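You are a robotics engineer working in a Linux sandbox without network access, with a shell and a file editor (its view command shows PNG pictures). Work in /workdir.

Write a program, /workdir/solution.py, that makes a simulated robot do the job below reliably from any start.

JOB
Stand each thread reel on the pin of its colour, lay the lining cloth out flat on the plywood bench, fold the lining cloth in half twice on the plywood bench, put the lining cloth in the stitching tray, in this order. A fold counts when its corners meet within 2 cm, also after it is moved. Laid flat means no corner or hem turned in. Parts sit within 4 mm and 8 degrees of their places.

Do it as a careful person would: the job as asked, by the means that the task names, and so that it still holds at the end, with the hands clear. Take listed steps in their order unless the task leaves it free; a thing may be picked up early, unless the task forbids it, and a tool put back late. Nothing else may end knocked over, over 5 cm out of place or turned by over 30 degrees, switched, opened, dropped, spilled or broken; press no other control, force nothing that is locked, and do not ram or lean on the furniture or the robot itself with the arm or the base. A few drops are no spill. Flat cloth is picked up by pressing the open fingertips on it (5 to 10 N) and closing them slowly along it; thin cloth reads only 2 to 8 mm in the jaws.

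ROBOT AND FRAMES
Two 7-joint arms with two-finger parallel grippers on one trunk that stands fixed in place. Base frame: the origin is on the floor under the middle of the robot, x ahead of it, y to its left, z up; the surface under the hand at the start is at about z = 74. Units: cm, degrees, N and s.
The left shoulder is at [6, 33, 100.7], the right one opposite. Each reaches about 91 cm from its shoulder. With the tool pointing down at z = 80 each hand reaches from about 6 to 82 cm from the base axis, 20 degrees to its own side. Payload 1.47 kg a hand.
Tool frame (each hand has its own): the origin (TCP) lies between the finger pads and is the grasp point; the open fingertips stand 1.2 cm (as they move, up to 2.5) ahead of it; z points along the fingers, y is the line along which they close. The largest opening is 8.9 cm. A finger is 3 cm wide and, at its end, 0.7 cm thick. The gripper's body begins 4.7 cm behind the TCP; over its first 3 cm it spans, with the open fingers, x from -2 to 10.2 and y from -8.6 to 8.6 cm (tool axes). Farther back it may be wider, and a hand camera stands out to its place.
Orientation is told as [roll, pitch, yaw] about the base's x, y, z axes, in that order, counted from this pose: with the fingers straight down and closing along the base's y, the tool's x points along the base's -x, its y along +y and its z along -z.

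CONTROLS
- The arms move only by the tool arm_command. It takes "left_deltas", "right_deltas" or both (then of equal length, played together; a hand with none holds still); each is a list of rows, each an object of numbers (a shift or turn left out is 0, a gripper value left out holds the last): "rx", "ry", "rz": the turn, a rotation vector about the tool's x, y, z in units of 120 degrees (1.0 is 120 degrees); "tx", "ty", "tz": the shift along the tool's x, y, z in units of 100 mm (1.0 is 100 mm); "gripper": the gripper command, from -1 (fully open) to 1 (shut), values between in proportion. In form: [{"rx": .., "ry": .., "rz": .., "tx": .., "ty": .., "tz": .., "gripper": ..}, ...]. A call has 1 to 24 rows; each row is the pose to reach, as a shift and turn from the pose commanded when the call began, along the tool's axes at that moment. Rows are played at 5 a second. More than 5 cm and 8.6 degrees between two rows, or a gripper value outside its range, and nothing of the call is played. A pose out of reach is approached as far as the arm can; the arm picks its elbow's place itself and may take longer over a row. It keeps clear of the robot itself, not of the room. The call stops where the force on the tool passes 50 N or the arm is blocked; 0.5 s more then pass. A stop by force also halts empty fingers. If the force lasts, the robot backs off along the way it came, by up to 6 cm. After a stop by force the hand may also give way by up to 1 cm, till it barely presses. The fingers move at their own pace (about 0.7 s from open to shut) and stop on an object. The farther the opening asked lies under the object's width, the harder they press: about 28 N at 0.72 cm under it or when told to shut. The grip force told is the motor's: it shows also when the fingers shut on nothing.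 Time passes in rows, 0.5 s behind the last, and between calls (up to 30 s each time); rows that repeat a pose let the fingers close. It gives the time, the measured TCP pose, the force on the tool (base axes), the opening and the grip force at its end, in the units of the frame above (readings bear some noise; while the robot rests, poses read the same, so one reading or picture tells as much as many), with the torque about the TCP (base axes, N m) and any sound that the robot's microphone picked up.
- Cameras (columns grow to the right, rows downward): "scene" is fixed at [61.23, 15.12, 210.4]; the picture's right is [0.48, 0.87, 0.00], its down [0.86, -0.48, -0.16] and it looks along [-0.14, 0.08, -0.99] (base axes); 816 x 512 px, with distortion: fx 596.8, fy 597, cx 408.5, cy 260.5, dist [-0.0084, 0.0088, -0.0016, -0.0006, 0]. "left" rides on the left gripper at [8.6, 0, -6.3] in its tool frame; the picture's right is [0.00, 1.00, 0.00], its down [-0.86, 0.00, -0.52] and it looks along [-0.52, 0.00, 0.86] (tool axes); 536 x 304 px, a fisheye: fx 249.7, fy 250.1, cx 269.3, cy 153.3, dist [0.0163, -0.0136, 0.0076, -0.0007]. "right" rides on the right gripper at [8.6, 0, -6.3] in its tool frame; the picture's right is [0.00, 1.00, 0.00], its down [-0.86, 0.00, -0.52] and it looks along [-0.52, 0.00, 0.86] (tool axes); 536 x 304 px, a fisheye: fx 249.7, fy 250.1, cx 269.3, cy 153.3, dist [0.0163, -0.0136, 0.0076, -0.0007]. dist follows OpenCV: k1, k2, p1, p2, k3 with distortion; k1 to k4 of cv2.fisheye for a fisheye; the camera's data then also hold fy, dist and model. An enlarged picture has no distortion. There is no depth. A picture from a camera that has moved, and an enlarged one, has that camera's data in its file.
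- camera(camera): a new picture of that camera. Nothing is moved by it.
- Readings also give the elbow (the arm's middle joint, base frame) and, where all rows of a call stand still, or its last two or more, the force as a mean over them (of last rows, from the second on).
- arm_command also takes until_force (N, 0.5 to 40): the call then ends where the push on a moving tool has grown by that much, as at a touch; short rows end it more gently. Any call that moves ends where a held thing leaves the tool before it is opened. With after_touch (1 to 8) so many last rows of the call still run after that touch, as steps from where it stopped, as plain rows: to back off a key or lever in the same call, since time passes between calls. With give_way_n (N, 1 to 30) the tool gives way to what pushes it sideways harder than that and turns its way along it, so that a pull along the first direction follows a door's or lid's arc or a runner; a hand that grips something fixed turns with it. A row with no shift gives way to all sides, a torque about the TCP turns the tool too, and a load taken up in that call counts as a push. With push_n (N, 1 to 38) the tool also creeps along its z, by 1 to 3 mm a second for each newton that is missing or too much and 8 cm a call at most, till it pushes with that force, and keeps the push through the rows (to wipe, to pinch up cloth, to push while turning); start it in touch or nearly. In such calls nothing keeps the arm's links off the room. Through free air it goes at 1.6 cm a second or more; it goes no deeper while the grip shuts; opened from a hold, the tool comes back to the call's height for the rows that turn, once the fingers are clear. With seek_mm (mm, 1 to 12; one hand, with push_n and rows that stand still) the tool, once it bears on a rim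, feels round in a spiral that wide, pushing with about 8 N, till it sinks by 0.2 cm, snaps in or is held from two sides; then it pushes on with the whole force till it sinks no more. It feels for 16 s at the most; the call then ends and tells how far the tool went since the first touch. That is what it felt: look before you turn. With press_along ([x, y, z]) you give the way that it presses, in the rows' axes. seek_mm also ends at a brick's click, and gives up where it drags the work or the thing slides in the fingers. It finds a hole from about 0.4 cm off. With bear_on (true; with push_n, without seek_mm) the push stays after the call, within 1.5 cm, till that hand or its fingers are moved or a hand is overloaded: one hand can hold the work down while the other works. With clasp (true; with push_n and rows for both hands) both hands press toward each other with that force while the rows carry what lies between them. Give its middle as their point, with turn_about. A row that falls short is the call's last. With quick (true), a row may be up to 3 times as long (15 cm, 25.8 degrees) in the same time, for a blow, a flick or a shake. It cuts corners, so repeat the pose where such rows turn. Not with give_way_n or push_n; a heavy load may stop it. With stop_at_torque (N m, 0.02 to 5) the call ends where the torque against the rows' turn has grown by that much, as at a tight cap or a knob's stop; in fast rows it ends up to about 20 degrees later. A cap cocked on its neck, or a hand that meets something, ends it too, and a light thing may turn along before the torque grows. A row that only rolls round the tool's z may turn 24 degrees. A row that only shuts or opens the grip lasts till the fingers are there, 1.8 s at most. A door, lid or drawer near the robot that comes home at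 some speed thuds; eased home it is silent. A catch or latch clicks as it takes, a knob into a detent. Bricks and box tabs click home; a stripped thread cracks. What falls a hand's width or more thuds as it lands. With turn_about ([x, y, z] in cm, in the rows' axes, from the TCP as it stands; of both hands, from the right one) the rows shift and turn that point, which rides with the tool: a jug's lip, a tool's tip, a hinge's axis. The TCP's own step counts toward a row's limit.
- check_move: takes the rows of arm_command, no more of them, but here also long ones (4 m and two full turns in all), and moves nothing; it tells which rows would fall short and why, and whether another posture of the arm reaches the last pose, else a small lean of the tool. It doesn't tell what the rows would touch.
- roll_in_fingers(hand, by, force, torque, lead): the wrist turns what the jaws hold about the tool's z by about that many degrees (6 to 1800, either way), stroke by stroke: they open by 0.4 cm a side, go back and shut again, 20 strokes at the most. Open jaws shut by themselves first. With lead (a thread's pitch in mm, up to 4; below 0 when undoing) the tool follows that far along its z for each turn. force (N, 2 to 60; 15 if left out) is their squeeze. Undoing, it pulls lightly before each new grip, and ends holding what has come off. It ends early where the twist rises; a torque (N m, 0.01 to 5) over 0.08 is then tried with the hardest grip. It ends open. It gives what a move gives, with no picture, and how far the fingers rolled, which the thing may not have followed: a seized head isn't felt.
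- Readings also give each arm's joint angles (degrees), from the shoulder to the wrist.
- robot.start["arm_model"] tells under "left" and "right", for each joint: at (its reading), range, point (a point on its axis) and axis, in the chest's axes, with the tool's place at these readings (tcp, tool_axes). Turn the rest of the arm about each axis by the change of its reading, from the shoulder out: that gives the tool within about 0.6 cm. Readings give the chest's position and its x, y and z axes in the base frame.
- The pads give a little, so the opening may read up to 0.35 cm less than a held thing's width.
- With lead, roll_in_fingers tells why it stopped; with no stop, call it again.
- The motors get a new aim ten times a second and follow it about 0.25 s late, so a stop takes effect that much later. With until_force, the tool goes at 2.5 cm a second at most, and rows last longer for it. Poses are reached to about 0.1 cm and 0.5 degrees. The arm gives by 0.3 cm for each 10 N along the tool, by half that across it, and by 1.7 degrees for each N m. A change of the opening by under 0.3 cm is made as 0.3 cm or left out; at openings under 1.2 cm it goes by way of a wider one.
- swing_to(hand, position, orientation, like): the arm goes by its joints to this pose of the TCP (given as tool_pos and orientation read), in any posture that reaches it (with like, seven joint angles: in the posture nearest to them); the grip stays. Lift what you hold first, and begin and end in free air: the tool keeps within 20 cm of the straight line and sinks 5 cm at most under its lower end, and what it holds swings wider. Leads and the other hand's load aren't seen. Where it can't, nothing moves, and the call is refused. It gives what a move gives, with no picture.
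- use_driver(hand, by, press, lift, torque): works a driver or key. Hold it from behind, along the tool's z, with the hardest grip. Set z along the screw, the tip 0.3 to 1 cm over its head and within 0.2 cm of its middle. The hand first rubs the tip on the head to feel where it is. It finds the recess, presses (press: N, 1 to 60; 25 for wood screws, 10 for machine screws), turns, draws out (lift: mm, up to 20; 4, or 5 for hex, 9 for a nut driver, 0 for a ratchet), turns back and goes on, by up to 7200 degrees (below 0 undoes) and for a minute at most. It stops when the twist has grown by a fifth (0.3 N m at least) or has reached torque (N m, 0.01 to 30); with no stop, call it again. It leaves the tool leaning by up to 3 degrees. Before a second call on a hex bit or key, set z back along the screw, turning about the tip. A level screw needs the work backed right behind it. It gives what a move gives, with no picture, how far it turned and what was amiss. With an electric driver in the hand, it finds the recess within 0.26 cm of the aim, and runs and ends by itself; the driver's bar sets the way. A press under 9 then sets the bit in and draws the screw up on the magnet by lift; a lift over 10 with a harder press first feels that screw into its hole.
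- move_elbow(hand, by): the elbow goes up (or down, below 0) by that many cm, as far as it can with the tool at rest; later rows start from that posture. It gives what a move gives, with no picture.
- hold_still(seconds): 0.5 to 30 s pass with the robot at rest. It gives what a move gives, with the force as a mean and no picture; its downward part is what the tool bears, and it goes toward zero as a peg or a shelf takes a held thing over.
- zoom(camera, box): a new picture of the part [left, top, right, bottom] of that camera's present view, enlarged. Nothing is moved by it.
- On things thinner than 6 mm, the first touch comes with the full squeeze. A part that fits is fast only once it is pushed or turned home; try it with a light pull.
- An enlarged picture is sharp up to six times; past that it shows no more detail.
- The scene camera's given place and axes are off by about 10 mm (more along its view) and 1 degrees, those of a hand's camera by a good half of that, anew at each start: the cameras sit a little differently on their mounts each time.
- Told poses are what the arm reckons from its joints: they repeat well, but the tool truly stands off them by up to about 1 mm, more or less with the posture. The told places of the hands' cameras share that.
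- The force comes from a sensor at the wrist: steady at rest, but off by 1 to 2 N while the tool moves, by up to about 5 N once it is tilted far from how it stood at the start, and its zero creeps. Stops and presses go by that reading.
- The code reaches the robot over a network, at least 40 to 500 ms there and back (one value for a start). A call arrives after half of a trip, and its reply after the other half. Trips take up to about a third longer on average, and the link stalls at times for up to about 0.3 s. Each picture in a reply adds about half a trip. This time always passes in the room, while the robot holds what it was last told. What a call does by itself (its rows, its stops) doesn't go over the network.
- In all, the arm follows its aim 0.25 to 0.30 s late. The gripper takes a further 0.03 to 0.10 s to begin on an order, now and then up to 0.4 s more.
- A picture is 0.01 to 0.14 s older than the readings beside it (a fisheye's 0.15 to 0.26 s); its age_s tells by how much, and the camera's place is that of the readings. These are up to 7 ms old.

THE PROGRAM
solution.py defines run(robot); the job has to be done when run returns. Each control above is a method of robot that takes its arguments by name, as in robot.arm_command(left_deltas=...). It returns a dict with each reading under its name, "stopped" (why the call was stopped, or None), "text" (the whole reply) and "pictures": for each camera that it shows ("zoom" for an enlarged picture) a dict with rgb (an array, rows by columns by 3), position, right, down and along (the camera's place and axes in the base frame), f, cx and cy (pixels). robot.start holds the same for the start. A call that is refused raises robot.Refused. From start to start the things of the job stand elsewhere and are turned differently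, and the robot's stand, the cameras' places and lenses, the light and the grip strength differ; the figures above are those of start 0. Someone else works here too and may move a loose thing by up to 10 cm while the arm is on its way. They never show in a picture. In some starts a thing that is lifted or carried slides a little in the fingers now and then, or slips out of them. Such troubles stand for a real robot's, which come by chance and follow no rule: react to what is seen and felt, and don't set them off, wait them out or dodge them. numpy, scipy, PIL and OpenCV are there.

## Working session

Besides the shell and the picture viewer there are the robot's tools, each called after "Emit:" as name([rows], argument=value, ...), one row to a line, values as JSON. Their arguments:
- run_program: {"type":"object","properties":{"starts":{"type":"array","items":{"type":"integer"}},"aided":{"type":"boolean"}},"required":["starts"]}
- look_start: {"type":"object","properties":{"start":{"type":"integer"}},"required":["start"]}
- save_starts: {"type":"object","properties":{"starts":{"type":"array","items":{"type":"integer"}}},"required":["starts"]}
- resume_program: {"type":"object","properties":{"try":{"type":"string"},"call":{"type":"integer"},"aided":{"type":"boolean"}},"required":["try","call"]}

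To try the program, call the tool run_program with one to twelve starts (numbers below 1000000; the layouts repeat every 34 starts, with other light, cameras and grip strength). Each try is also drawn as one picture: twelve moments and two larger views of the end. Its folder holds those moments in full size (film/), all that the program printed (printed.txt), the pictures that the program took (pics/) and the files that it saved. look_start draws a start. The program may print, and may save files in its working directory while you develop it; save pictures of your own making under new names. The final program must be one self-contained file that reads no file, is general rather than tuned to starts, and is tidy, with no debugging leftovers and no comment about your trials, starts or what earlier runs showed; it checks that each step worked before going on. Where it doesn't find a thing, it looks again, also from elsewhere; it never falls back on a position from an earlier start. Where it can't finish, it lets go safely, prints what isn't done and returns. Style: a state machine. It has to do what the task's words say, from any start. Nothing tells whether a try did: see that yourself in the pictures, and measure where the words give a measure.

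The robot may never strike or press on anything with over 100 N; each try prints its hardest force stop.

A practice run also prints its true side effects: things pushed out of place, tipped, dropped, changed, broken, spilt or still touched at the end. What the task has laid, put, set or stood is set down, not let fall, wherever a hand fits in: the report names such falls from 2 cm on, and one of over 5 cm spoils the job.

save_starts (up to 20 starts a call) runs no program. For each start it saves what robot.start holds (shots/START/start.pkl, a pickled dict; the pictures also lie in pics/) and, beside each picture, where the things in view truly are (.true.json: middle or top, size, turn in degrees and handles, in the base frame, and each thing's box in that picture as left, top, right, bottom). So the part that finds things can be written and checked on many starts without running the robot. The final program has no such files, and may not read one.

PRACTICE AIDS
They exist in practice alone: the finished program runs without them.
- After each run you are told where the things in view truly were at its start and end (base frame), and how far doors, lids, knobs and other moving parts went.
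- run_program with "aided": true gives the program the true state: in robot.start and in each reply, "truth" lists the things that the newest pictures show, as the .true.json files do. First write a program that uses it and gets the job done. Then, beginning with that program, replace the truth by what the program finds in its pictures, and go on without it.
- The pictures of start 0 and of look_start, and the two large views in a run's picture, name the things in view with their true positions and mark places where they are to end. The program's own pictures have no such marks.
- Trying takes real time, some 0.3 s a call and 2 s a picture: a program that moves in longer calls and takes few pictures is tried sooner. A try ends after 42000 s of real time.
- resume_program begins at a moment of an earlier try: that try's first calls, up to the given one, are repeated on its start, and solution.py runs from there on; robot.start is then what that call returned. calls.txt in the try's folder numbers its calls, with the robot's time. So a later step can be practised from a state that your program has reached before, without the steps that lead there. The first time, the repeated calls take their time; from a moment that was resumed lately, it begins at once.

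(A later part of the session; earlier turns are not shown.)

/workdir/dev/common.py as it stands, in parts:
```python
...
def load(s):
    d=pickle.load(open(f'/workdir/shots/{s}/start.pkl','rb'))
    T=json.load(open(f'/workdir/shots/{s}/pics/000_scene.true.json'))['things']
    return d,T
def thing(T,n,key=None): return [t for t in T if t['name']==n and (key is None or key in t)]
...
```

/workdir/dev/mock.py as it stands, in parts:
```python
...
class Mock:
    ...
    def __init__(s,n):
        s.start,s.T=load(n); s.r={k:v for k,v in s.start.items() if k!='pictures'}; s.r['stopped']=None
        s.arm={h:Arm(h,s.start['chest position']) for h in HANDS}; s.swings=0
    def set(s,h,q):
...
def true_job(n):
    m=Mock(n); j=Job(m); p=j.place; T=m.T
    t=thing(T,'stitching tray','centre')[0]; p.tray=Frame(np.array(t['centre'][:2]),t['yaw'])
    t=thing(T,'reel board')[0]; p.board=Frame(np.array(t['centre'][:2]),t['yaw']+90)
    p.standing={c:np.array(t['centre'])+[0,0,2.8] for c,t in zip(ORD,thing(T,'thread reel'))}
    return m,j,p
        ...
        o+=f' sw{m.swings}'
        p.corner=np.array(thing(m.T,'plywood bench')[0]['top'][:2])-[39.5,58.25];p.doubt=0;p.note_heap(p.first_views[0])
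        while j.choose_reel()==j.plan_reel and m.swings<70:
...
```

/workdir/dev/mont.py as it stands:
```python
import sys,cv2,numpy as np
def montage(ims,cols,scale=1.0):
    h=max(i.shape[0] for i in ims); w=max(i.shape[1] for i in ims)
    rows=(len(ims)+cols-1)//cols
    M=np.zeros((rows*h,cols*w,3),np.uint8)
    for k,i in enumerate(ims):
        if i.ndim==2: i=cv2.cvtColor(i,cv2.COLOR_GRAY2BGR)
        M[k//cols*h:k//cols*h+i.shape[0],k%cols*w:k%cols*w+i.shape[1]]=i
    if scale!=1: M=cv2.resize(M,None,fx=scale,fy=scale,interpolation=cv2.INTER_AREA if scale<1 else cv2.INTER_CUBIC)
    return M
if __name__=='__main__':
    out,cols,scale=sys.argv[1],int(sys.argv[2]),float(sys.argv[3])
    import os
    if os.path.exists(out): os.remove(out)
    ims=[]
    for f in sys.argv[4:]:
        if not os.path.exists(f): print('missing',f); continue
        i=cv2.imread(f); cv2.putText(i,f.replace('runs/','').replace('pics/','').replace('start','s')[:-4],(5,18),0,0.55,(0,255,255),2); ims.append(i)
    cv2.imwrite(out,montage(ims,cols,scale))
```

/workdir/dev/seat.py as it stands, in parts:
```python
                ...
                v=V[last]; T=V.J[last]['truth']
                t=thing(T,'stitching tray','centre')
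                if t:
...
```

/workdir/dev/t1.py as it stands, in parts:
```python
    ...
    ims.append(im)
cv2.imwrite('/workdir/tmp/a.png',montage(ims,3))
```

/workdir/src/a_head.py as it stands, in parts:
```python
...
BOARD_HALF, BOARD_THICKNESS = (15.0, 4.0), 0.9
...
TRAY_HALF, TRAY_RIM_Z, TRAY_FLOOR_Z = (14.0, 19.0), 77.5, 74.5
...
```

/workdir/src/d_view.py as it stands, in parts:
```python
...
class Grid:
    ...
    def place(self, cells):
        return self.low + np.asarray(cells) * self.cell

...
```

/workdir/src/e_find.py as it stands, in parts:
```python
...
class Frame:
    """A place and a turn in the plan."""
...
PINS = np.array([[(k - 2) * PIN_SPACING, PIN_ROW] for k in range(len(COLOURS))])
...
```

```bash
cd /workdir; python - <<'E'
import glob,json,cv2,sys,os
sys.path.insert(0,'dev')
from mont import montage
import numpy as np
ims=[]
for r in sorted(glob.glob('runs/006*')):
    fs=[f for f in sorted(glob.glob(r+'/pics/*zoom.png')) if json.load(open(f[:-4]+'.json'))['position'][2]>150][:4]
    row=[]
    for f in fs:
        i=cv2.imread(f); i=cv2.resize(i,(220,int(220*i.shape[0]/i.shape[1])),interpolation=cv2.INTER_AREA); cv2.putText(i,r[14:]+' '+os.path.basename(f)[:3],(3,14),0,.45,(0,255,255),1); row.append(i)
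    row+= [np.zeros_like(row[0])]*(4-len(row)); ims+=row
cv2.imwrite('tmp/a.png',montage(ims,8))
E
grep -c "left the tool" runs/006*/log.txt; head -60 runs/006_start127/log.txt | cut -c1-220
```

```text
runs/006_start124/log.txt:0
runs/006_start127/log.txt:1
runs/006_start158/log.txt:0
runs/006_start161/log.txt:0
runs/006_start192/log.txt:0
runs/006_start195/log.txt:1
runs/006_start25/log.txt:0
runs/006_start43/log.txt:1
runs/006_start59/log.txt:1
runs/006_start77/log.txt:0
runs/006_start9/log.txt:1
runs/006_start93/log.txt:1
/workdir/runs/006_start127
VARIANT 3 (4.5, 0.7, 4.5, False)
[6.4s real 19] down stop= | l [37.87, 18.41, 75.99] h118 l[-0.0, 0.0] w7.03 F[-0.7, 1.1, 4.4] E[13.0, 31.0, 129.0] | r [40.02, -20.03, 99.99] h-0 l[0.0, -0.0] w8.88 F[0.2, -0.1, -0.1] E[1.0, -36.0, 130.0]
     cloth [[48.8, 7.6, 74.1], [51.1, -2.8, 77.3], [35.4, -4.2, 74.1], [36.7, 20.6, 74.1]] 0.28 81.6
[10.8s real 64] pinch stop= | l [37.92, 18.31, 76.62] h117 l[0.0, -0.0] w1.4 F[-3.0, 0.9, 12.1] E[12.0, 31.0, 130.0] | r [40.0, -20.0, 99.99] h0 l[0.0, -0.0] w8.88 F[0.2, 0.1, -0.1] E[1.0, -36.0, 130.0]
     cloth [[48.8, 7.6, 74.1], [51.1, -2.9, 77.3], [35.4, -4.2, 74.1], [38.1, 19.4, 75.9]] 0.28 81.5
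[11.8s real 75] lift stop= | l [37.77, 18.42, 78.21] h117 l[0.0, 0.0] w1.37 F[0.0, -0.2, -0.1] E[11.0, 31.0, 130.0] | r [40.02, -20.0, 99.98] h-0 l[0.0, -0.0] w8.88 F[0.1, 0.1, -0.1] E[1.0, -36.0, 130.0]
     cloth [[48.8, 7.6, 74.1], [51.1, -2.9, 77.3], [35.4, -4.2, 74.1], [37.9, 19.5, 77.5]] 0.28 81.5
RESULT {'left': (3.5, -3.5, 0)} False {'left': 1.37}
[21.0s real 179] down stop= | l [37.82, 25.42, 81.21] h117 l[0.0, 0.0] w1.37 F[0.1, 0.0, -0.1] E[6.0, 32.0, 130.0] | r [33.75, -1.16, 75.99] h199 l[-0.0, 0.0] w7.0 F[0.0, 0.1, 1.0] E[14.0, -23.0, 128.0]
     cloth [[48.8, 7.6, 74.1], [50.2, -3.3, 78.2], [32.1, -4.7, 74.1], [38.0, 26.5, 80.5]] 0.35 80.6
[25.8s real 233] pinch stop= | l [37.82, 25.4, 81.2] h117 l[0.0, 0.0] w1.37 F[0.2, -0.1, 0.1] E[6.0, 32.0, 130.0] | r [33.73, -1.11, 76.6] h199 l[0.0, 0.0] w0.2 F[-0.4, 0.6, 5.1] E[13.0, -24.0, 128.0]
     cloth [[48.8, 7.6, 74.1], [50.1, -3.5, 78.2], [31.3, -2.0, 75.2], [38.0, 26.5, 80.5]] 0.29 80.5
[26.8s real 247] lift stop= | l [37.83, 25.4, 81.2] h117 l[0.0, 0.0] w1.37 F[0.1, 0.0, -0.1] E[6.0, 32.0, 130.0] | r [33.68, -1.24, 78.27] h199 l[0.0, -0.0] w0.2 F[-0.2, -0.3, 0.1] E[12.0, -25.0, 129.0]
     cloth [[48.8, 7.6, 74.1], [50.0, -3.5, 78.4], [31.2, -2.2, 76.9], [38.0, 26.5, 80.5]] 0.3 80.6
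RESULT {'right': (3.5, -3.5, 0)} False {'right': 0.2}
[36.2s real 382] up stop=stopped in row 13 (left hand): the held thing left the tool; the comma | l [49.77, 14.3, 97.81] h90 l[-0.0, -0.0] w0.0 F[-0.2, 0.1, 0.0] E[11.0, 31.0, 130.0] | r [49.83, -11.02, 97.7] h-86 l[-0.0
     cloth [[48.3, 3.9, 74.1], [51.6, -12.3, 74.1], [50.1, -14.0, 96.4], [56.7, -15.2, 74.1]] 0.16 98.4
[49.7s real 519] stretch stop= | l [50.08, 20.55, 123.95] h90 l[-0.0, -0.0] w0.0 F[0.2, -0.1, -0.1] E[15.0, 31.0, 129.0] | r [50.03, -17.52, 123.98] h-90 l[2.0, 1.0] w0.2 F[0.4, 0.1, -0.4] E[14.0, -29.0, 129.0]
     cloth [[46.3, -5.6, 78.5], [46.1, -8.2, 88.7], [50.1, -20.5, 122.6], [49.0, -20.2, 92.5]] 0.08 124.7
[56.3s real 586] laid stop= | l [24.03, 20.22, 76.94] h90 l[0.0, 0.0] w0.0 F[0.0, 0.0, 0.1] E[-2.0, 34.0, 129.0] | r [23.98, -17.15, 76.92] h-90 l[0.0, 0.0] w0.2 F[0.9, -0.1, 0.6] E[4.0, -37.0, 130.0]
     cloth [[66.8, -3.9, 74.1], [50.0, -6.7, 74.1], [24.0, -20.1, 75.6], [47.8, -21.8, 74.1]] 0.34 78.3
[60.4s real 625] free stop=stopped in row 2 (left hand): the arm was blocked (forearm on somethin | l [22.01, 19.41, 77.07] h88 l[0.0, 1.0] w7.0 F[-0.2, 0.0, -0.2] E[3.0, 42.0, 129.0] | r [22.0, -17.54, 77.39] h-88 l[-0.
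     ['the left forearm leant on something, up to 79 N', 'hardest press of base, trunk or arm so far: 75 N', 'stops so far: 2']
     cloth [[66.8, -3.9, 74.1], [50.1, -6.7, 74.1], [22.4, -19.5, 74.7], [47.8, -21.8, 74.1]] 0.36 78.3
LAID {'name': 'lining cloth', 'centre': [44.0, -13.8, 74.9], 'corners': [[60.6, -19.0, 75.2], [66.8, -3.9, 74.1], [22.3, -12.3, 75.3], [22.4, -19.5, 74.7]], 'top_z': 78.3, 'own_corners': [[66.8, -3.9, 74.1], [50.1, -6.7,
[65.0s real 652] down stop= | l [64.55, -4.94, 75.95] h23 l[0.0, -0.0] w7.0 F[-0.6, 0.4, 2.2] E[28.0, 15.0, 110.0] | r [21.99, -17.56, 77.39] h-88 l[-0.0, -0.0] w6.92 F[-0.2, 0.2, 0.2] E[2.0, -39.0, 130.0]
     ['hardest press of base, trunk or arm so far: 75 N', 'stops so far: 2']
     cloth [[66.8, -4.0, 74.1], [50.1, -6.7, 74.1], [22.4, -19.5, 74.7], [47.8, -21.8, 74.1]] 0.36 78.3
[70.3s real 708] pinch stop= | l [64.51, -4.86, 76.59] h23 l[-0.0, 0.0] w0.25 F[0.3, -0.3, 5.0] E[28.0, 15.0, 110.0] | r [21.99, -17.56, 77.39] h-88 l[-0.0, -0.0] w6.92 F[0.0, 0.2, 0.2] E[2.0, -39.0, 130.0]
     ['hardest press of base, trunk or arm so far: 75 N', 'stops so far: 2']
     cloth [[65.4, -4.5, 75.8], [50.1, -6.6, 74.1], [22.4, -19.4, 74.7], [47.8, -21.8, 74.1]] 0.33 78.2
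[71.5s real 721] lift stop= | l [64.46, -4.83, 78.28] h23 l[-0.0, 0.0] w0.25 F[0.0, -0.1, 0.2] E[28.0, 15.0, 110.0] | r [21.99, -17.56, 77.38] h-88 l[-0.0, -0.0] w6.92 F[0.1, 0.2, -0.1] E[2.0, -39.0, 130.0]
     ['hardest press of base, trunk or arm so far: 75 N', 'stops so far: 2']
     cloth [[65.3, -4.4, 77.5], [50.1, -6.6, 74.1], [22.4, -19.4, 74.7], [47.8, -21.8, 74.1]] 0.33 78.3
RESULT {'left': (3.5, -3.5, 0)} False {'left': 0.25}
[79.9s real 813] down stop= | l [64.46, 2.11, 81.27] h23 l[-0.0, 0.0] w0.25 F[-0.4, -0.3, 0.0] E[26.0, 17.0, 116.0] | r [48.26, -5.09, 76.11] h65 l[0.0, -0.0] w7.0 F[0.1, -0.6, 4.8] E[18.0, -20.0, 124.0]
     ['hardest press of base, trunk or arm so far: 75 N', 'stops so far: 2']
     cloth [[65.3, 2.5, 80.5], [49.2, -2.7, 74.1], [23.5, -19.4, 75.0], [51.2, -18.8, 74.1]] 0.34 81.3
[83.5s real 861] pinch stop= | l [64.44, 2.11, 81.27] h23 l[-0.0, 0.0] w0.25 F[-0.8, -0.3, -0.1] E[26.0, 17.0, 116.0] | r [48.27, -4.88, 76.8] h65 l[0.0, 0.0] w1.29 F[-0.8, -0.2, 12.0] E[18.0, -20.0, 125.0]
     ['hardest press of base, trunk or arm so far: 75 N', 'stops so far: 2']
     cloth [[65.3, 2.5, 80.5], [47.9, -2.5, 74.0], [24.6, -18.4, 75.0], [51.8, -18.5, 74.1]] 0.31 81.3
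[85.1s real 880] lift stop= | l [64.47, 2.12, 81.27] h24 l[-0.0, 0.0] w0.25 F[0.0, -0.1, -0.3] E[26.0, 17.0, 116.0] | r [48.05, -5.02, 78.11] h65 l[-0.0, 0.0] w0.2 F[0.1, 0.1, -0.2] E[17.0, -20.0, 125.0]
     ['hardest press of base, trunk or arm so far: 75 N', 'stops so far: 2']
     cloth [[65.3, 2.5, 80.5], [47.7, -2.4, 74.1], [24.8, -18.3, 74.9], [51.8, -18.5, 74.1]] 0.31 81.3
RESULT {'right': (3.5, -3.5, 0)} False {'right': 0.2}
[92.3s real 961] up stop= | l [49.92, 12.77, 123.99] h90 l[3.0, -2.0] w0.25 F[0.5, -5.0, -0.7] E[14.0, 27.0, 129.0] | r [49.9, -9.69, 123.92] h-90 l[5.0, 3.0] w0.2 F[0.6, 5.1, 0.5] E[14.0, -26.0, 128.0]
     ['hardest press of base, trunk or arm so far: 75 N', 'stops so far: 2']
     cloth [[49.9, 13.6, 123.2], [48.3, -7.8, 98.4], [43.1, 3.5, 102.3], [46.8, -12.6, 106.9]] 0.11 124.0
[93.9s real 978] stretch stop=stopped in row 4 (right hand): the force on the tool changed by as muc | l [49.93, 13.59, 124.02] h90 l[3.0, -1.0] w0.25 F[-0.2, -2.9, -0.7] E[14.0, 27.0, 128.0] | r [49.89, -10.55, 124.02] 
     ['hardest press of base, trunk or arm so far: 75 N', 'stops so far: 2']
     cloth [[49.9, 14.4, 123.2], [51.2, -9.1, 99.1], [43.2, -1.2, 101.8], [46.3, -14.7, 107.8]] 0.11 124.0
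[100.7s real 1052] laid stop= | l [24.38, 13.29, 76.76] h90 l[0.0, -0.0] w0.25 F[0.0, -2.2, 0.2] E[8.0, 35.0, 130.0] | r [24.38, -10.53, 77.27] h-90 l[1.0, 0.0] w0.17 F[2.8, 2.3, 9.0] E[8.0, -34.0, 130.0]
     ['hardest press of base, trunk or arm so far: 75 N', 'stops so far: 2']
     cloth [[24.3, 14.1, 76.1], [41.2, -10.6, 74.7], [32.3, 0.3, 75.2], [29.1, -18.0, 74.1]] 0.21 78.5
[104.8s real 1074] free stop=stopped in row 2 (left hand): the arm was blocked (forearm on somethin | l [21.45, 12.38, 83.09] h86 l[1.0, 1.0] w6.97 F[0.3, 0.0, 0.0] E[4.0, 44.0, 128.0] | r [21.47, -11.13, 83.05] h-87 l[0
     ['the left forearm leant on something, up to 82 N', 'hardest press of base, trunk or arm so far: 75 N', 'stops so far: 4']
     cloth [[22.0, 13.4, 75.7], [41.6, -10.2, 74.7], [32.0, 0.2, 75.4], [28.2, -19.0, 74.1]] 0.25 79.8
LAID {'name': 'lining cloth', 'centre': [28.1, -4.4, 75.5], 'corners': [[41.6, -10.2, 74.7], [22.9, 13.6, 74.1], [19.4, -5.2, 77.9], [28.2, -19.0, 74.1]], 'top_z': 79.8, 'own_corners': [[22.0, 13.4, 75.7], [41.6, -10.2, 
[109.8s real 1092] down stop=stopped in row 4 (left hand): the force on the tool passed its limit a | l [25.04, -2.28, 79.39] h-3 l[0.0, -2.0] w6.97 F[-0.2, -0.1, -0.5] E[8.0, 26.0, 129.0] | r [21.26, -11.61, 82.44] h-88
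```

View /workdir/tmp/a.png

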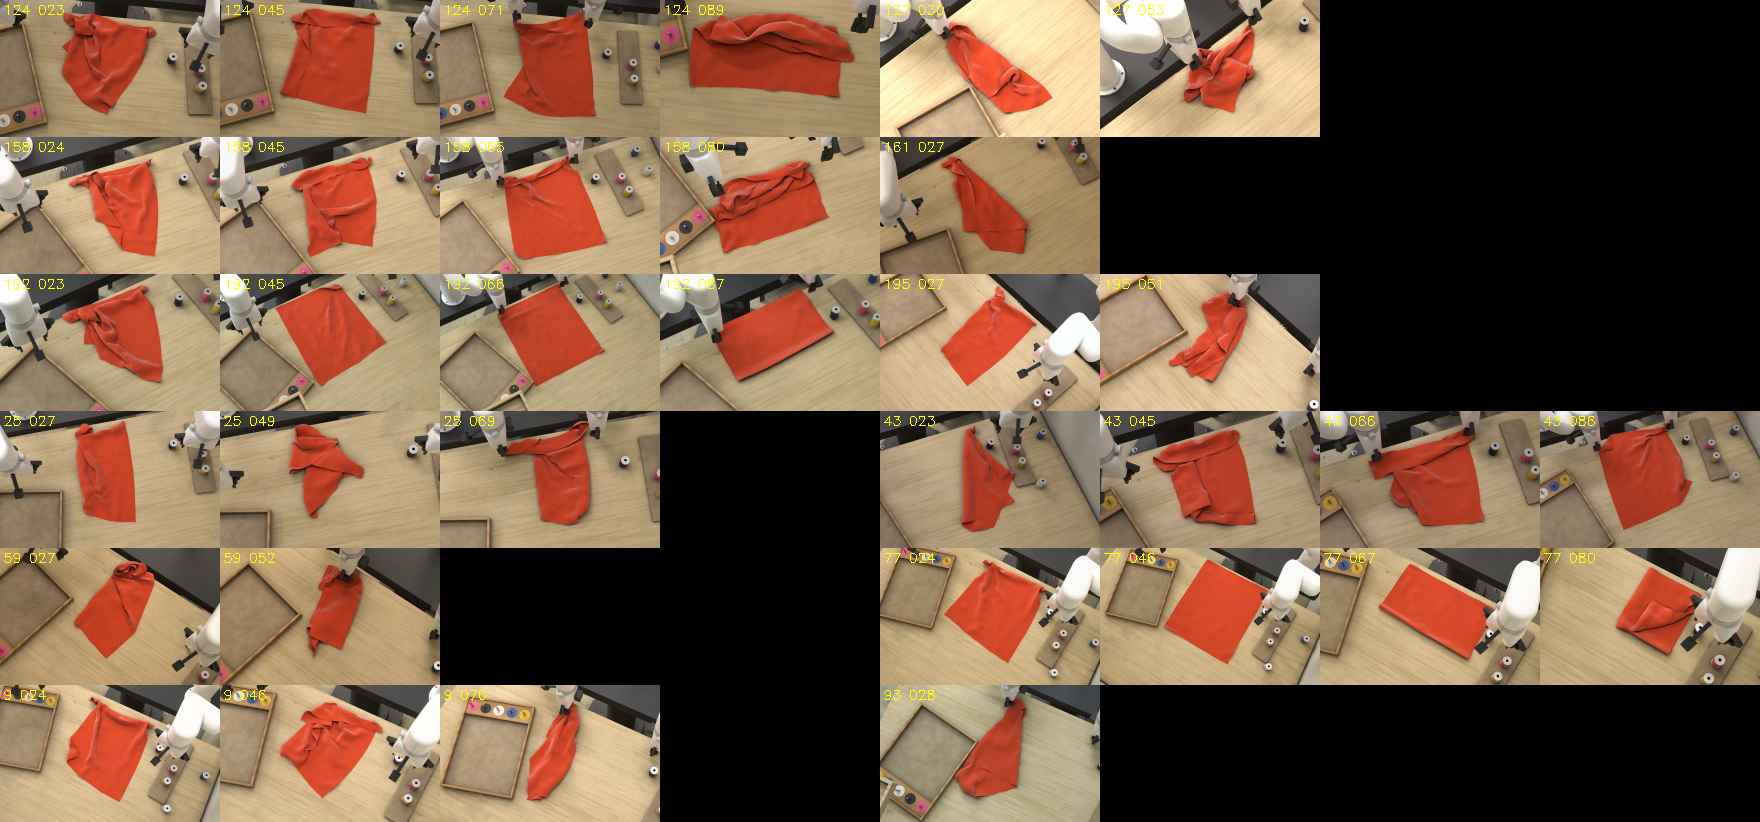

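```bash
which gcc g++ cc clang; python -c "import numba" ; cd /workdir/dev; cat > lay.py <<'E'
from lib import *
ims=[]
def px(p): return (int((95-p[1])*1.5),int((108-p[0])*1.5))
def rect(im,f,half,c): cv2.polylines(im,[np.array([px(f.place([a*half[0],b*half[1]])) for a,b in((1,1),(1,-1),(-1,-1),(-1,1))])],True,c,1)
for n in range(34):
    d,T=load(n); im=np.full((165,255,3),255,np.uint8)
    b=thing(T,'plywood bench')[0]; rect(im,Frame(np.array(b['top'][:2]),0),(39.5,58.25),(0,0,0))
    t=thing(T,'stitching tray','centre')[0]; f=Frame(np.array(t['centre'][:2]),t['yaw']); rect(im,f,TRAY_HALF,(0,100,200))
    for p in f.place(PINS): cv2.circle(im,px(p),2,(200,0,0),-1)
    t=thing(T,'reel board')[0]; rect(im,Frame(np.array(t['centre'][:2]),t['yaw']+90),BOARD_HALF,(0,150,0))
    c=thing(T,'lining cloth')[0]; cv2.circle(im,px(c['centre']),18,(0,0,255),1)
    for y in(33,-33): cv2.circle(im,px((6,y)),3,(0,0,0),-1); cv2.circle(im,px((6,y)),int(71*1.5),(200,200,200),1)
    cv2.putText(im,str(n),(2,14),0,.5,(0,0,0),1); ims.append(im)
cv2.imwrite('/workdir/tmp/a.png',montage(ims,6))
E
python lay.py
```

```text
which: no gcc in (/usr/local/sbin:/usr/local/bin:/usr/sbin:/usr/bin:/sbin:/bin)
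which: no g++ in (/usr/local/sbin:/usr/local/bin:/usr/sbin:/usr/bin:/sbin:/bin)
which: no cc in (/usr/local/sbin:/usr/local/bin:/usr/sbin:/usr/bin:/sbin:/bin)
which: no clang in (/usr/local/sbin:/usr/local/bin:/usr/sbin:/usr/bin:/sbin:/bin)
Traceback (most recent call last):
  File "<string>", line 1, in <module>
    import numba
ModuleNotFoundError: No module named 'numba'
```

View /workdir/tmp/a.png

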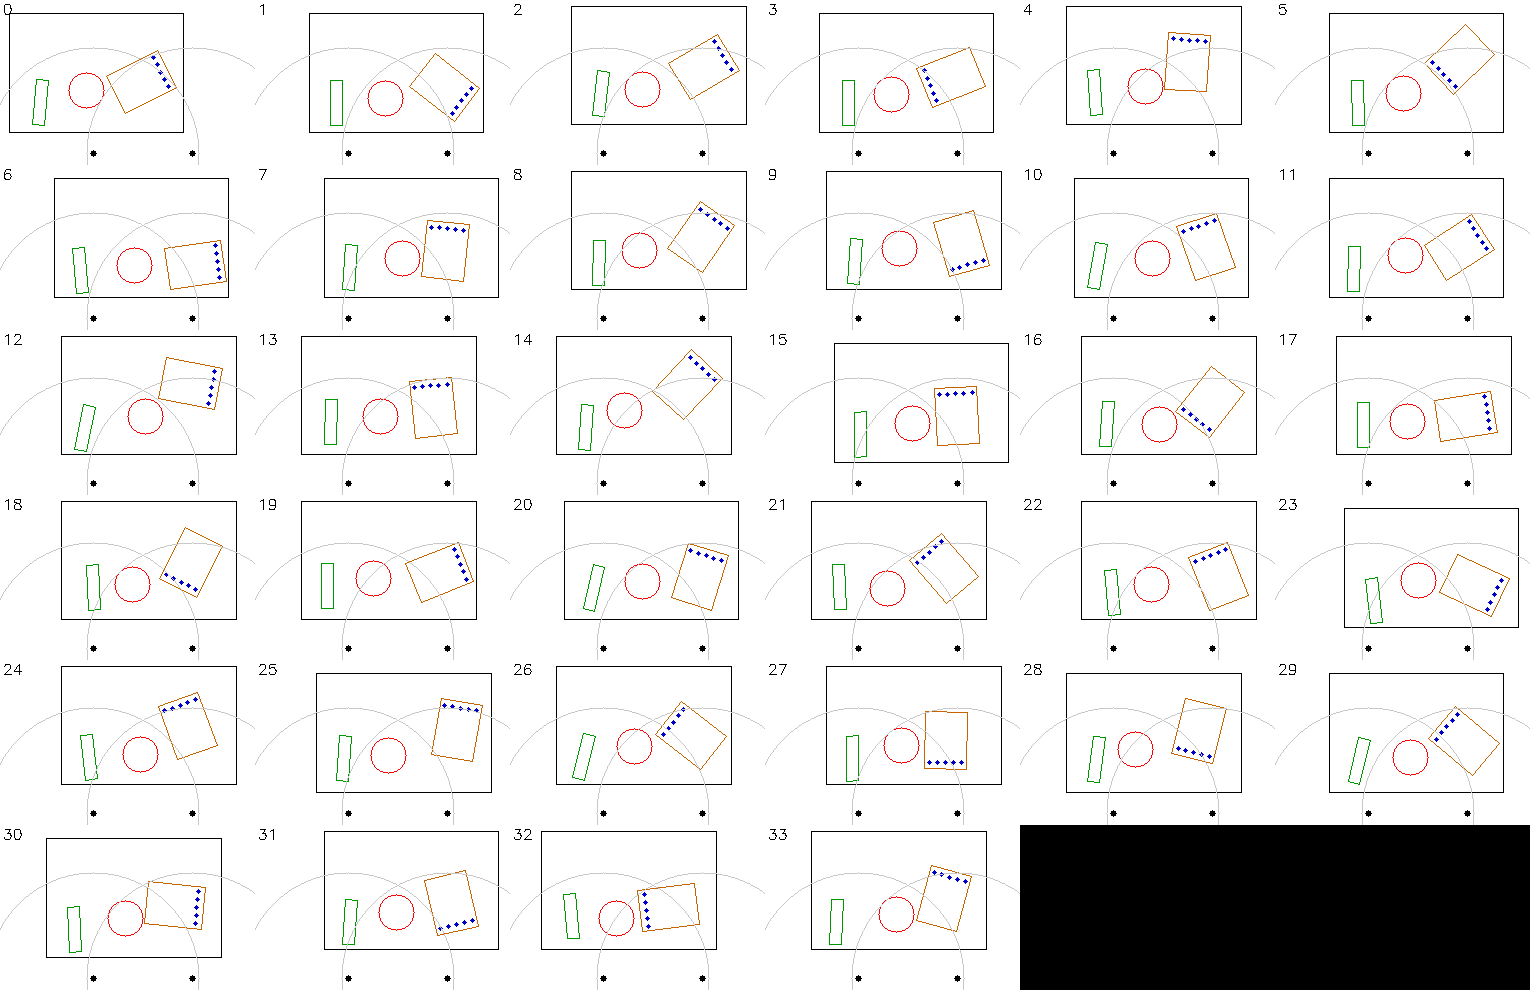

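```bash
cd /workdir; for s in 192 77; do echo == $s; awk '/lies_open.: 0.9[89]/{f=1} f' runs/006_start$s/log.txt | grep -v "^LAID\|^FOLD\|^TRAY" | sed 's/ E\[[^]]*\]//g; s/stop= //; s/\.0\b//g' | cut -c1-190 | head -64; done
```

```text
== 192
[116.2s real 1038] down | l [68.13, 17.47, 76.62] h-90 l[-0, 0] w2.99 F[-0.1, -0.4, 2.4] | r [68.2, -15.8, 76.61] h90 l[0, -0] w2.99 F[-0.1, -0.3, 3.3]
     ['hardest press of base, trunk or arm so far: 82 N', 'stops so far: 2']
     cloth [[68.6, 19.6, 75.1], [68.7, -17.7, 74.1], [27, -17.8, 74.1], [25.5, 19.3, 74.6]] 0.98 75.3
[119.2s real 1060] pinch | l [66.76, 17.5, 76.6] h-90 l[0, -0] w0.14 F[2, 0, 6.1] | r [66.81, -15.74, 76.54] h90 l[0, 0] w0.14 F[1.8, 0.1, 4.9]
     ['hardest press of base, trunk or arm so far: 82 N', 'stops so far: 2']
     cloth [[66.8, 19.5, 75.5], [68.2, -17.6, 74.1], [26.8, -17.8, 74.1], [25.5, 19.3, 74.6]] 0.98 75.5
[120.6s real 1070] lift | l [66.56, 17.54, 78.25] h-90 l[0, 0] w0.14 F[0.1, -0.2, 0] | r [66.66, -15.73, 78.23] h90 l[0, 0] w0 F[-0.2, 0.2, 0]
     ['hardest press of base, trunk or arm so far: 82 N', 'stops so far: 2']
     cloth [[66.6, 19.5, 77.2], [68.7, -17.5, 74.1], [26.8, -17.8, 74.1], [25.5, 19.3, 74.6]] 0.97 77.2
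RESULT {'left': (2, -1, 2), 'right': (2, -1, 2)} False {'left': 0.14, 'right': 0}
[122.6s real 1084] down | l [66.57, 17.53, 78.25] h-90 l[0, 0] w0.14 F[0.3, -0.4, -0.1] | r [67.44, -15.59, 76.51] h93 l[0, 0] w4.46 F[0.7, -0.6, 2.4]
     ['hardest press of base, trunk or arm so far: 82 N', 'stops so far: 2']
     cloth [[66.6, 19.5, 77.2], [68.7, -17.5, 74.1], [26.8, -17.8, 74.1], [25.5, 19.3, 74.6]] 0.97 77.2
[125.6s real 1113] pinch | l [66.57, 17.52, 78.25] h-90 l[0, 0] w0.14 F[0.1, -0.3, -0.2] | r [65.23, -15.65, 76.56] h93 l[0, -0] w0.22 F[2.1, 0.1, 5.5]
     ['hardest press of base, trunk or arm so far: 82 N', 'stops so far: 2']
     cloth [[66.6, 19.5, 77.2], [65.3, -17.5, 74.1], [26.8, -17.8, 74.1], [25.5, 19.3, 74.6]] 0.95 77.2
[126.5s real 1122] lift | l [66.58, 17.53, 78.24] h-90 l[0, 0] w0.14 F[0, -0.3, 0] | r [65.02, -15.66, 78.16] h93 l[-0, -0] w0.22 F[-0.1, -0.1, -0.2]
     ['hardest press of base, trunk or arm so far: 82 N', 'stops so far: 2']
     cloth [[66.6, 19.5, 77.2], [65.1, -17.5, 75.7], [26.8, -17.8, 74.1], [25.5, 19.3, 74.6]] 0.95 77.3
RESULT {'right': (3.5, -1, 3.5)} False {'right': 0.22}
[131.0s real 1163] arc | l [31.47, 17.35, 80.84] h-90 l[-0, -0] w0.14 F[0.1, 0.4, -0.3] | r [33.73, -15.68, 80.54] h93 l[-0, -0] w0.22 F[0, 0, 0.3]
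     ['hardest press of base, trunk or arm so far: 82 N', 'stops so far: 2']
     cloth [[31.5, 19.3, 79.8], [33.8, -17.5, 78], [26.8, -17.8, 74.1], [25.5, 19.3, 74.6]] 0.54 79.8
[132.4s real 1175] over | l [27.59, 17.31, 77.22] h-90 l[0, 0] w0.14 F[0.2, 0.1, -0.2] | r [30.18, -15.77, 77.24] h93 l[-0, -0] w0.22 F[0.2, 0, 0.1]
     ['hardest press of base, trunk or arm so far: 82 N', 'stops so far: 2']
     cloth [[27.6, 19.3, 76.1], [30.3, -17.6, 74.7], [25.3, -18.1, 74.1], [23.8, 19, 74.7]] 0.52 76.4
[135.2s real 1190] open stop=stopped in row 6 (left hand): the arm was blocked (forearm on somethin | l [24.04, 17.39, 80.77] h-90 l[0, 0] w7.49 F[0.1, 0.2, 0] | r [26.75, -15.76, 80.92] h93
     ['the left forearm leant on something, up to 49 N', 'hardest press of base, trunk or arm so far: 82 N', 'stops so far: 3']
     cloth [[25.8, 19.3, 74.1], [27, -17.7, 75.7], [24.7, -17.8, 74.1], [23.8, 19, 74.7]] 0.52 75.8
[140.1s real 1205] down | l [26.25, 18.66, 82.9] h-82 l[0, 0] w7.49 F[0.3, -0.1, 0] | r [32.92, -16.89, 76.48] h2 l[-0, 0] w4.1 F[-2.7, 1.3, 10.1]
     ['the left forearm leant on something, up to 6 N', 'hardest press of base, trunk or arm so far: 82 N', 'stops so far: 4']
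     cloth [[25.8, 19.3, 74.1], [27.1, -17.7, 75.7], [24.7, -17.8, 74.1], [23.8, 19, 74.7]] 0.52 75.8
[143.1s real 1232] pinch | l [26.23, 18.66, 82.9] h-82 l[0, 0] w7.49 F[0.2, -0.2, -0.2] | r [33.36, -15.23, 76.64] h1 l[0, -0] w0.58 F[-0.6, -6.1, 19.3]
     ['hardest press of base, trunk or arm so far: 82 N', 'stops so far: 4']
     cloth [[25.6, 19.1, 74.1], [32, -12.1, 74.7], [28.3, -15.4, 77.4], [23.6, 18.7, 74.7]] 0.48 78.3
[143.9s real 1242] lift | l [26.24, 18.67, 82.9] h-82 l[0, 0] w7.49 F[0.3, -0.1, -0.1] | r [33.03, -15.27, 77.98] h1 l[-0, -0] w0.29 F[0.1, -0.1, 0.2]
     ['the left forearm leant on something, up to 4 N', 'hardest press of base, trunk or arm so far: 82 N', 'stops so far: 4']
     cloth [[25.6, 19, 74.1], [31.8, -12.8, 75.2], [27.8, -17.5, 77.6], [23.5, 18.7, 74.6]] 0.49 78.3
RESULT {'right': (2.5, -1.5, 2.5)} False {'right': 0.29}
[148.2s real 1288] arc stop=stopped in row 15 (left hand): the force on the tool passed its limit  | l [25.08, 20.44, 80.78] h-79 l[-4, 0] w7.49 F[-0.7, 0.2, 0.1] | r [32.14, 11.77, 82.19] h
     ['the left forearm leant on something, up to 6 N', 'hardest press of base, trunk or arm so far: 82 N', 'stops so far: 5, the hardest at 63 N']
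     cloth [[25.6, 19.4, 74.1], [29.8, 14.7, 79.8], [26.2, 13, 82.4], [23.5, 19, 74.7]] 0.27 82.4
[149.6s real 1302] over stop=stopped in row 5 (left hand): the force on the tool passed its limit a | l [24.14, 21.9, 79.16] h-75 l[-8, -1] w7.49 F[-0.7, 2.3, -4.1] | r [32.52, 13.52, 80.47]
     ['right hand out of reach, approached as far as the arm can: row 4 (row 4: the arm would meet the other arm; short by 0.8 cm and 1 degrees)', 'hardest press of base, trunk or arm so far
     cloth [[25.6, 19.4, 74.1], [30, 16.4, 78.2], [26.8, 15.3, 80.4], [23.5, 19, 74.7]] 0.26 80.4
[151.3s real 1314] open | l [23.6, 22.78, 78.29] h-73 l[-10, -3] w7.49 F[4.3, 33, -20.8] | r [33.12, 15.54, 79.78] h5 l[-1, 5] w7.45 F[-3.8, -33.7, 21.2]
     ['right hand out of reach, approached as far as the arm can: row 5 (row 5: the arm would meet the other arm; short by 1.2 cm and 1 degrees)', 'hardest press of base, trunk or arm so far
     cloth [[25.6, 19.4, 74.1], [27.8, 19, 74.3], [25.5, 18.3, 76.1], [23.5, 19, 74.7]] 0.26 78.1
[157.7s real 1334] down | l [41.9, 25.03, 100.12] h-23 l[3, 2] w7.49 F[0.3, -0.2, 0] | r [31.47, 18.48, 76.42] h1 l[0, -1] w5.62 F[-0.7, -1.9, 9.6]
     ['hardest press of base, trunk or arm so far: 82 N', 'stops so far: 6, the hardest at 63 N']
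     cloth [[25.6, 19.4, 74.1], [27.4, 19.1, 74.4], [25.5, 18.6, 74.2], [23.5, 19, 74.7]] 0.26 78
[160.7s real 1364] pinch | l [41.9, 25.04, 100.12] h-23 l[3, 2] w7.49 F[0.3, -0.1, -0.1] | r [31.68, 16.18, 76.76] h2 l[1, 1] w0.29 F[0.3, 3.9, 12.5]
     ['hardest press of base, trunk or arm so far: 82 N', 'stops so far: 6, the hardest at 63 N']
     cloth [[25.9, 19.6, 74.1], [28.9, 16.3, 74.2], [27, 18.2, 76.9], [23.7, 19.3, 74.6]] 0.26 78
[161.5s real 1371] lift | l [41.92, 25.04, 100.11] h-23 l[3, 2] w7.49 F[0.2, -0.2, -0.2] | r [31.57, 15.54, 77.83] h2 l[0, 0] w0.29 F[-0.1, -0.4, -0.1]
     ['hardest press of base, trunk or arm so far: 82 N', 'stops so far: 6, the hardest at 63 N']
     cloth [[25.8, 19.4, 74.1], [28.7, 15.6, 75.2], [26.4, 17.4, 77.4], [23.6, 19.1, 74.6]] 0.26 78
RESULT {'right': (3.5, -2, 3.5)} False {'right': 0.29}
[169.6s real 1437] hang | l [41.91, 25.04, 100.12] h-23 l[3, 2] w7.49 F[0.3, -0.2, -0.1] | r [53.89, -48.18, 103.83] h21 l[0, 0] w0.29 F[-0.3, -0.2, -0.3]
     ['hardest press of base, trunk or arm so far: 82 N', 'stops so far: 6, the hardest at 63 N']
     cloth [[40.2, -41.8, 74.7], [51.2, -49, 101.1], [47.8, -49.3, 102.8], [38.7, -43.4, 75.2]] 0.22 103.2
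[173.8s real 1470] in | l [41.91, 25.04, 100.11] h-23 l[3, 2] w7.49 F[0.4, -0.3, -0.3] | r [48.48, -34.06, 77.94] h21 l[-0, 0] w0.29 F[0.1, -0.4, 0.3]
     ['hardest press of base, trunk or arm so far: 82 N', 'stops so far: 6, the hardest at 63 N']
     cloth [[40.2, -41.8, 74.7], [45.7, -34.9, 75.2], [42.4, -36.7, 76.7], [38.6, -43.5, 75.1]] 0.23 80.8
== 77
[87.5s real 784] down | l [67.7, 20.18, 76.53] h-90 l[0, 0] w4.03 F[-0.4, -0.7, 2.5] | r [67.35, -12.54, 76.51] h90 l[-0, 0] w4.03 F[-0.2, 0, 2.5]
     cloth [[25.6, 22.5, 74.1], [25.6, -14.5, 75], [68.3, -14.7, 75], [68.7, 22.1, 74.1]] 0.99 75.2
[97.0s real 847] pinch | l [67.72, 20.06, 76.55] h-91 l[0, -0] w0 F[-1.1, -0.7, 5.4] | r [67.46, -12.67, 76.55] h90 l[0, -0] w0.17 F[-0.2, 0.1, 5.1]
     cloth [[26.7, 22.4, 74.1], [27, -14.7, 74.9], [67.5, -14.9, 75.7], [69.9, 21.9, 74.1]] 0.98 75.8
[98.0s real 857] lift | l [67.7, 20.1, 78.29] h-91 l[0, -0] w0 F[0.3, -0.1, 0.5] | r [67.41, -12.67, 78.3] h90 l[0, -0] w0.17 F[0.3, 0, 0.4]
     cloth [[26.7, 22.4, 74.1], [27, -14.7, 74.9], [67.4, -14.9, 77.5], [70, 22, 74.1]] 0.97 77.5
RESULT {'left': (3, -1, 1), 'right': (3, -1, 1)} False {'left': 0, 'right': 0.17}
[100.5s real 878] down | l [68.1, 20.14, 76.3] h-94 l[0, 0] w5.52 F[0.3, 0.1, 2.4] | r [67.4, -12.68, 78.27] h90 l[0, -0] w0.17 F[0.2, 0, 0.1]
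     cloth [[26.7, 22.4, 74.1], [27, -14.7, 74.9], [67.4, -14.9, 77.4], [70, 22, 74.1]] 0.97 77.5
[105.5s real 918] pinch | l [67.5, 20.16, 76.56] h-94 l[0, -0] w0.19 F[0.9, -0.4, 4.5] | r [67.4, -12.68, 78.27] h90 l[0, -0] w0.17 F[0.2, 0, 0]
     cloth [[28.5, 23.7, 74.1], [27.1, -13.5, 74.9], [67.4, -14.9, 77.4], [67.7, 21.7, 74.1]] 0.97 77.5
[106.5s real 927] lift | l [67.38, 20.17, 78.28] h-94 l[-0, -0] w0.19 F[-0.1, -0.1, 0.3] | r [67.4, -12.68, 78.27] h90 l[0, -0] w0.17 F[0.2, 0, 0]
     cloth [[28.5, 23.7, 74.1], [27.1, -13.5, 74.9], [67.4, -14.9, 77.4], [67.5, 21.8, 75.8]] 0.96 77.5
RESULT {'left': (4.5, -1, 2.5)} False {'left': 0.19}
[110.8s real 965] arc | l [36.34, 21.45, 80.44] h-94 l[0, -0] w0.19 F[0.1, -0.1, 0.3] | r [33.87, -11.7, 80.76] h90 l[0, -0] w0.17 F[0.2, 0, 0.2]
     cloth [[28.5, 23.7, 74.1], [27.1, -13.5, 74.9], [33.9, -13.9, 79.9], [36.5, 23.1, 78]] 0.55 80
[112.3s real 979] over | l [32.91, 21.76, 77.16] h-94 l[0, 0] w0.19 F[-0.2, 0, 0.1] | r [30.19, -11.46, 77.14] h90 l[0, -0] w0.17 F[0.3, -0.1, 0.1]
     cloth [[27.1, 23.7, 74.1], [26.7, -13.5, 75], [30.3, -13.6, 76.3], [33.1, 23.3, 74.7]] 0.52 76.3
[114.5s real 995] open | l [29.34, 21.78, 85.17] h-94 l[0, -0] w7.49 F[-0.2, 0.1, 0.2] | r [26.7, -11.55, 85.18] h90 l[0, 0] w7.49 F[-0.1, 0, 0.2]
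     cloth [[27.1, 23.7, 74.1], [26.4, -13.5, 74.6], [27.6, -13.5, 74.3], [29.3, 23.6, 74.8]] 0.51 75.8
[119.7s real 1012] down | l [42.15, 28.01, 98] h-20 l[-0, -0] w7.49 F[0.1, -0.1, 0] | r [34.94, -12.5, 76.39] h-1 l[0, 0] w4.99 F[-0.3, -0.6, 3.3]
     cloth [[27.1, 23.7, 74.1], [26.4, -13.5, 74.6], [27.6, -13.5, 74.3], [29.3, 23.6, 74.8]] 0.51 75.8
[124.9s real 1057] pinch | l [42.14, 28.01, 98] h-20 l[-0, -0] w7.49 F[0.1, -0.2, 0] | r [35.04, -12.08, 76.59] h-1 l[0, 0] w0.41 F[0.4, -0.5, 8.7]
     cloth [[26.7, 22, 74.1], [27.9, -14.8, 76.1], [28.6, -14.1, 76.4], [29, 22, 75.1]] 0.48 76.4
[125.8s real 1065] lift | l [42.15, 28.01, 97.99] h-20 l[-0, -0] w7.49 F[0.1, -0.2, 0] | r [34.93, -12.21, 78.26] h-1 l[0, -0] w0.41 F[0.2, 0.3, 0]
     cloth [[26.7, 21.8, 74.1], [27.7, -14.6, 77.6], [28.4, -14.4, 77.7], [28.9, 21.7, 75.1]] 0.49 77.7
RESULT {'right': (3.5, -1.5, 1.5)} False {'right': 0.41}
[129.6s real 1106] arc | l [42.15, 28.01, 98] h-20 l[-0, -0] w7.49 F[0.2, 0, 0.2] | r [35.07, 15.16, 80.05] h-1 l[0, -0] w0.41 F[0.3, -0.1, 0]
     cloth [[26.7, 21.8, 74.1], [28.1, 11.9, 79.1], [28.8, 13.1, 79.9], [29, 21.7, 75.2]] 0.26 79.9
[130.9s real 1121] over | l [42.15, 28.01, 97.99] h-20 l[-0, -0] w7.49 F[0.3, 0, 0.2] | r [35.13, 18.1, 77.21] h-1 l[0, -0] w0.41 F[0.1, -0.5, 0.8]
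     cloth [[26.6, 22, 74.1], [28.4, 14.9, 76.9], [28.8, 16.1, 77.1], [28.8, 22, 74.7]] 0.26 77.4
[132.1s real 1138] open | l [42.15, 28.01, 97.99] h-20 l[-0, -0] w7.49 F[0.2, -0.1, 0.1] | r [35.06, 18.77, 77.18] h-2 l[0, -0] w7.51 F[0.1, 0.1, 0]
     ['right hand out of reach, approached as far as the arm can: row 2 (row 2: the arm would meet the other arm; short by 1.1 cm and 0 degrees)']
     cloth [[26.6, 22, 74.1], [27.4, 21.5, 74.7], [28.1, 21.8, 74.5], [28.7, 22, 74.4]] 0.27 78
[138.9s real 1172] down | l [42, 27.95, 97.98] h-20 l[-0, 0] w7.49 F[0.1, 0.1, 0] | r [34.44, 20.58, 76.15] h-1 l[-0, -0] w6.6 F[-0.6, -0.6, 5.6]
     cloth [[26.6, 22, 74.1], [27.3, 21.5, 74.7], [28.1, 21.8, 74.4], [28.7, 22, 74.3]] 0.27 77.3
[141.9s real 1208] pinch | l [41.99, 27.96, 97.98] h-20 l[-0, 0] w7.49 F[0, 0, 0.1] | r [34.55, 19.83, 76.94] h-1 l[0, 1] w0.72 F[-0.1, 3.5, 10.8]
     cloth [[27.1, 23.1, 74.1], [27.8, 21.6, 78], [28.8, 22.1, 76.1], [29.6, 22.9, 74.5]] 0.24 78.2
[143.3s real 1222] lift | l [42, 27.96, 97.97] h-20 l[-0, 0] w7.49 F[0, 0, 0.1] | r [34.54, 19.19, 78.05] h-1 l[-0, 0] w0.19 F[-0.1, 0.1, 0]
     cloth [[27, 23.1, 74.1], [27.5, 19.7, 79.3], [28.8, 21.6, 76.8], [29.5, 23, 74.8]] 0.25 79.4
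RESULT {'right': (4.5, -2, 2.5)} False {'right': 0.19}
[151.8s real 1304] hang | l [42.01, 27.95, 97.98] h-20 l[-0, 0] w7.49 F[0.2, -0.2, 0.2] | r [61.41, -44.65, 104.23] h16 l[0, -0] w0.19 F[0.1, 0, -0.2]
     cloth [[47.6, -40.8, 74.7], [57.2, -49.8, 104.3], [54.8, -46.3, 102.1], [50, -38.4, 75.5]] 0.19 105.4
[156.1s real 1347] in | l [42, 27.96, 97.98] h-20 l[-0, 0] w7.49 F[0.2, 0, 0.2] | r [57.52, -30.36, 78.11] h16 l[-0, -0] w0.19 F[-0.4, -0.5, 2.7]
     cloth [[47.6, -40.8, 74.7], [50.6, -31.5, 79.3], [51, -31.5, 75.7], [49.9, -38.5, 75]] 0.25 79.4
```

```bash
cd /workdir; P=runs/006_start77/pics; python - <<'E'
import sys,cv2
sys.path.insert(0,'dev')
from mont import montage
P='runs/006_start77/pics/'
ims=[]
for f in '046_zoom 052_zoom 057_zoom 061_left 064_left 067_zoom 072_zoom 076_right 078_right 080_zoom 085_zoom 093_zoom'.split():
    i=cv2.imread(P+f+'.png'); i=cv2.resize(i,(520,int(520*i.shape[0]/i.shape[1])),interpolation=cv2.INTER_AREA); cv2.putText(i,f,(3,14),0,.5,(0,255,255),1); ims.append(i)
cv2.imwrite('tmp/a.png',montage(ims,3))
E
```

```text
(no output)
```

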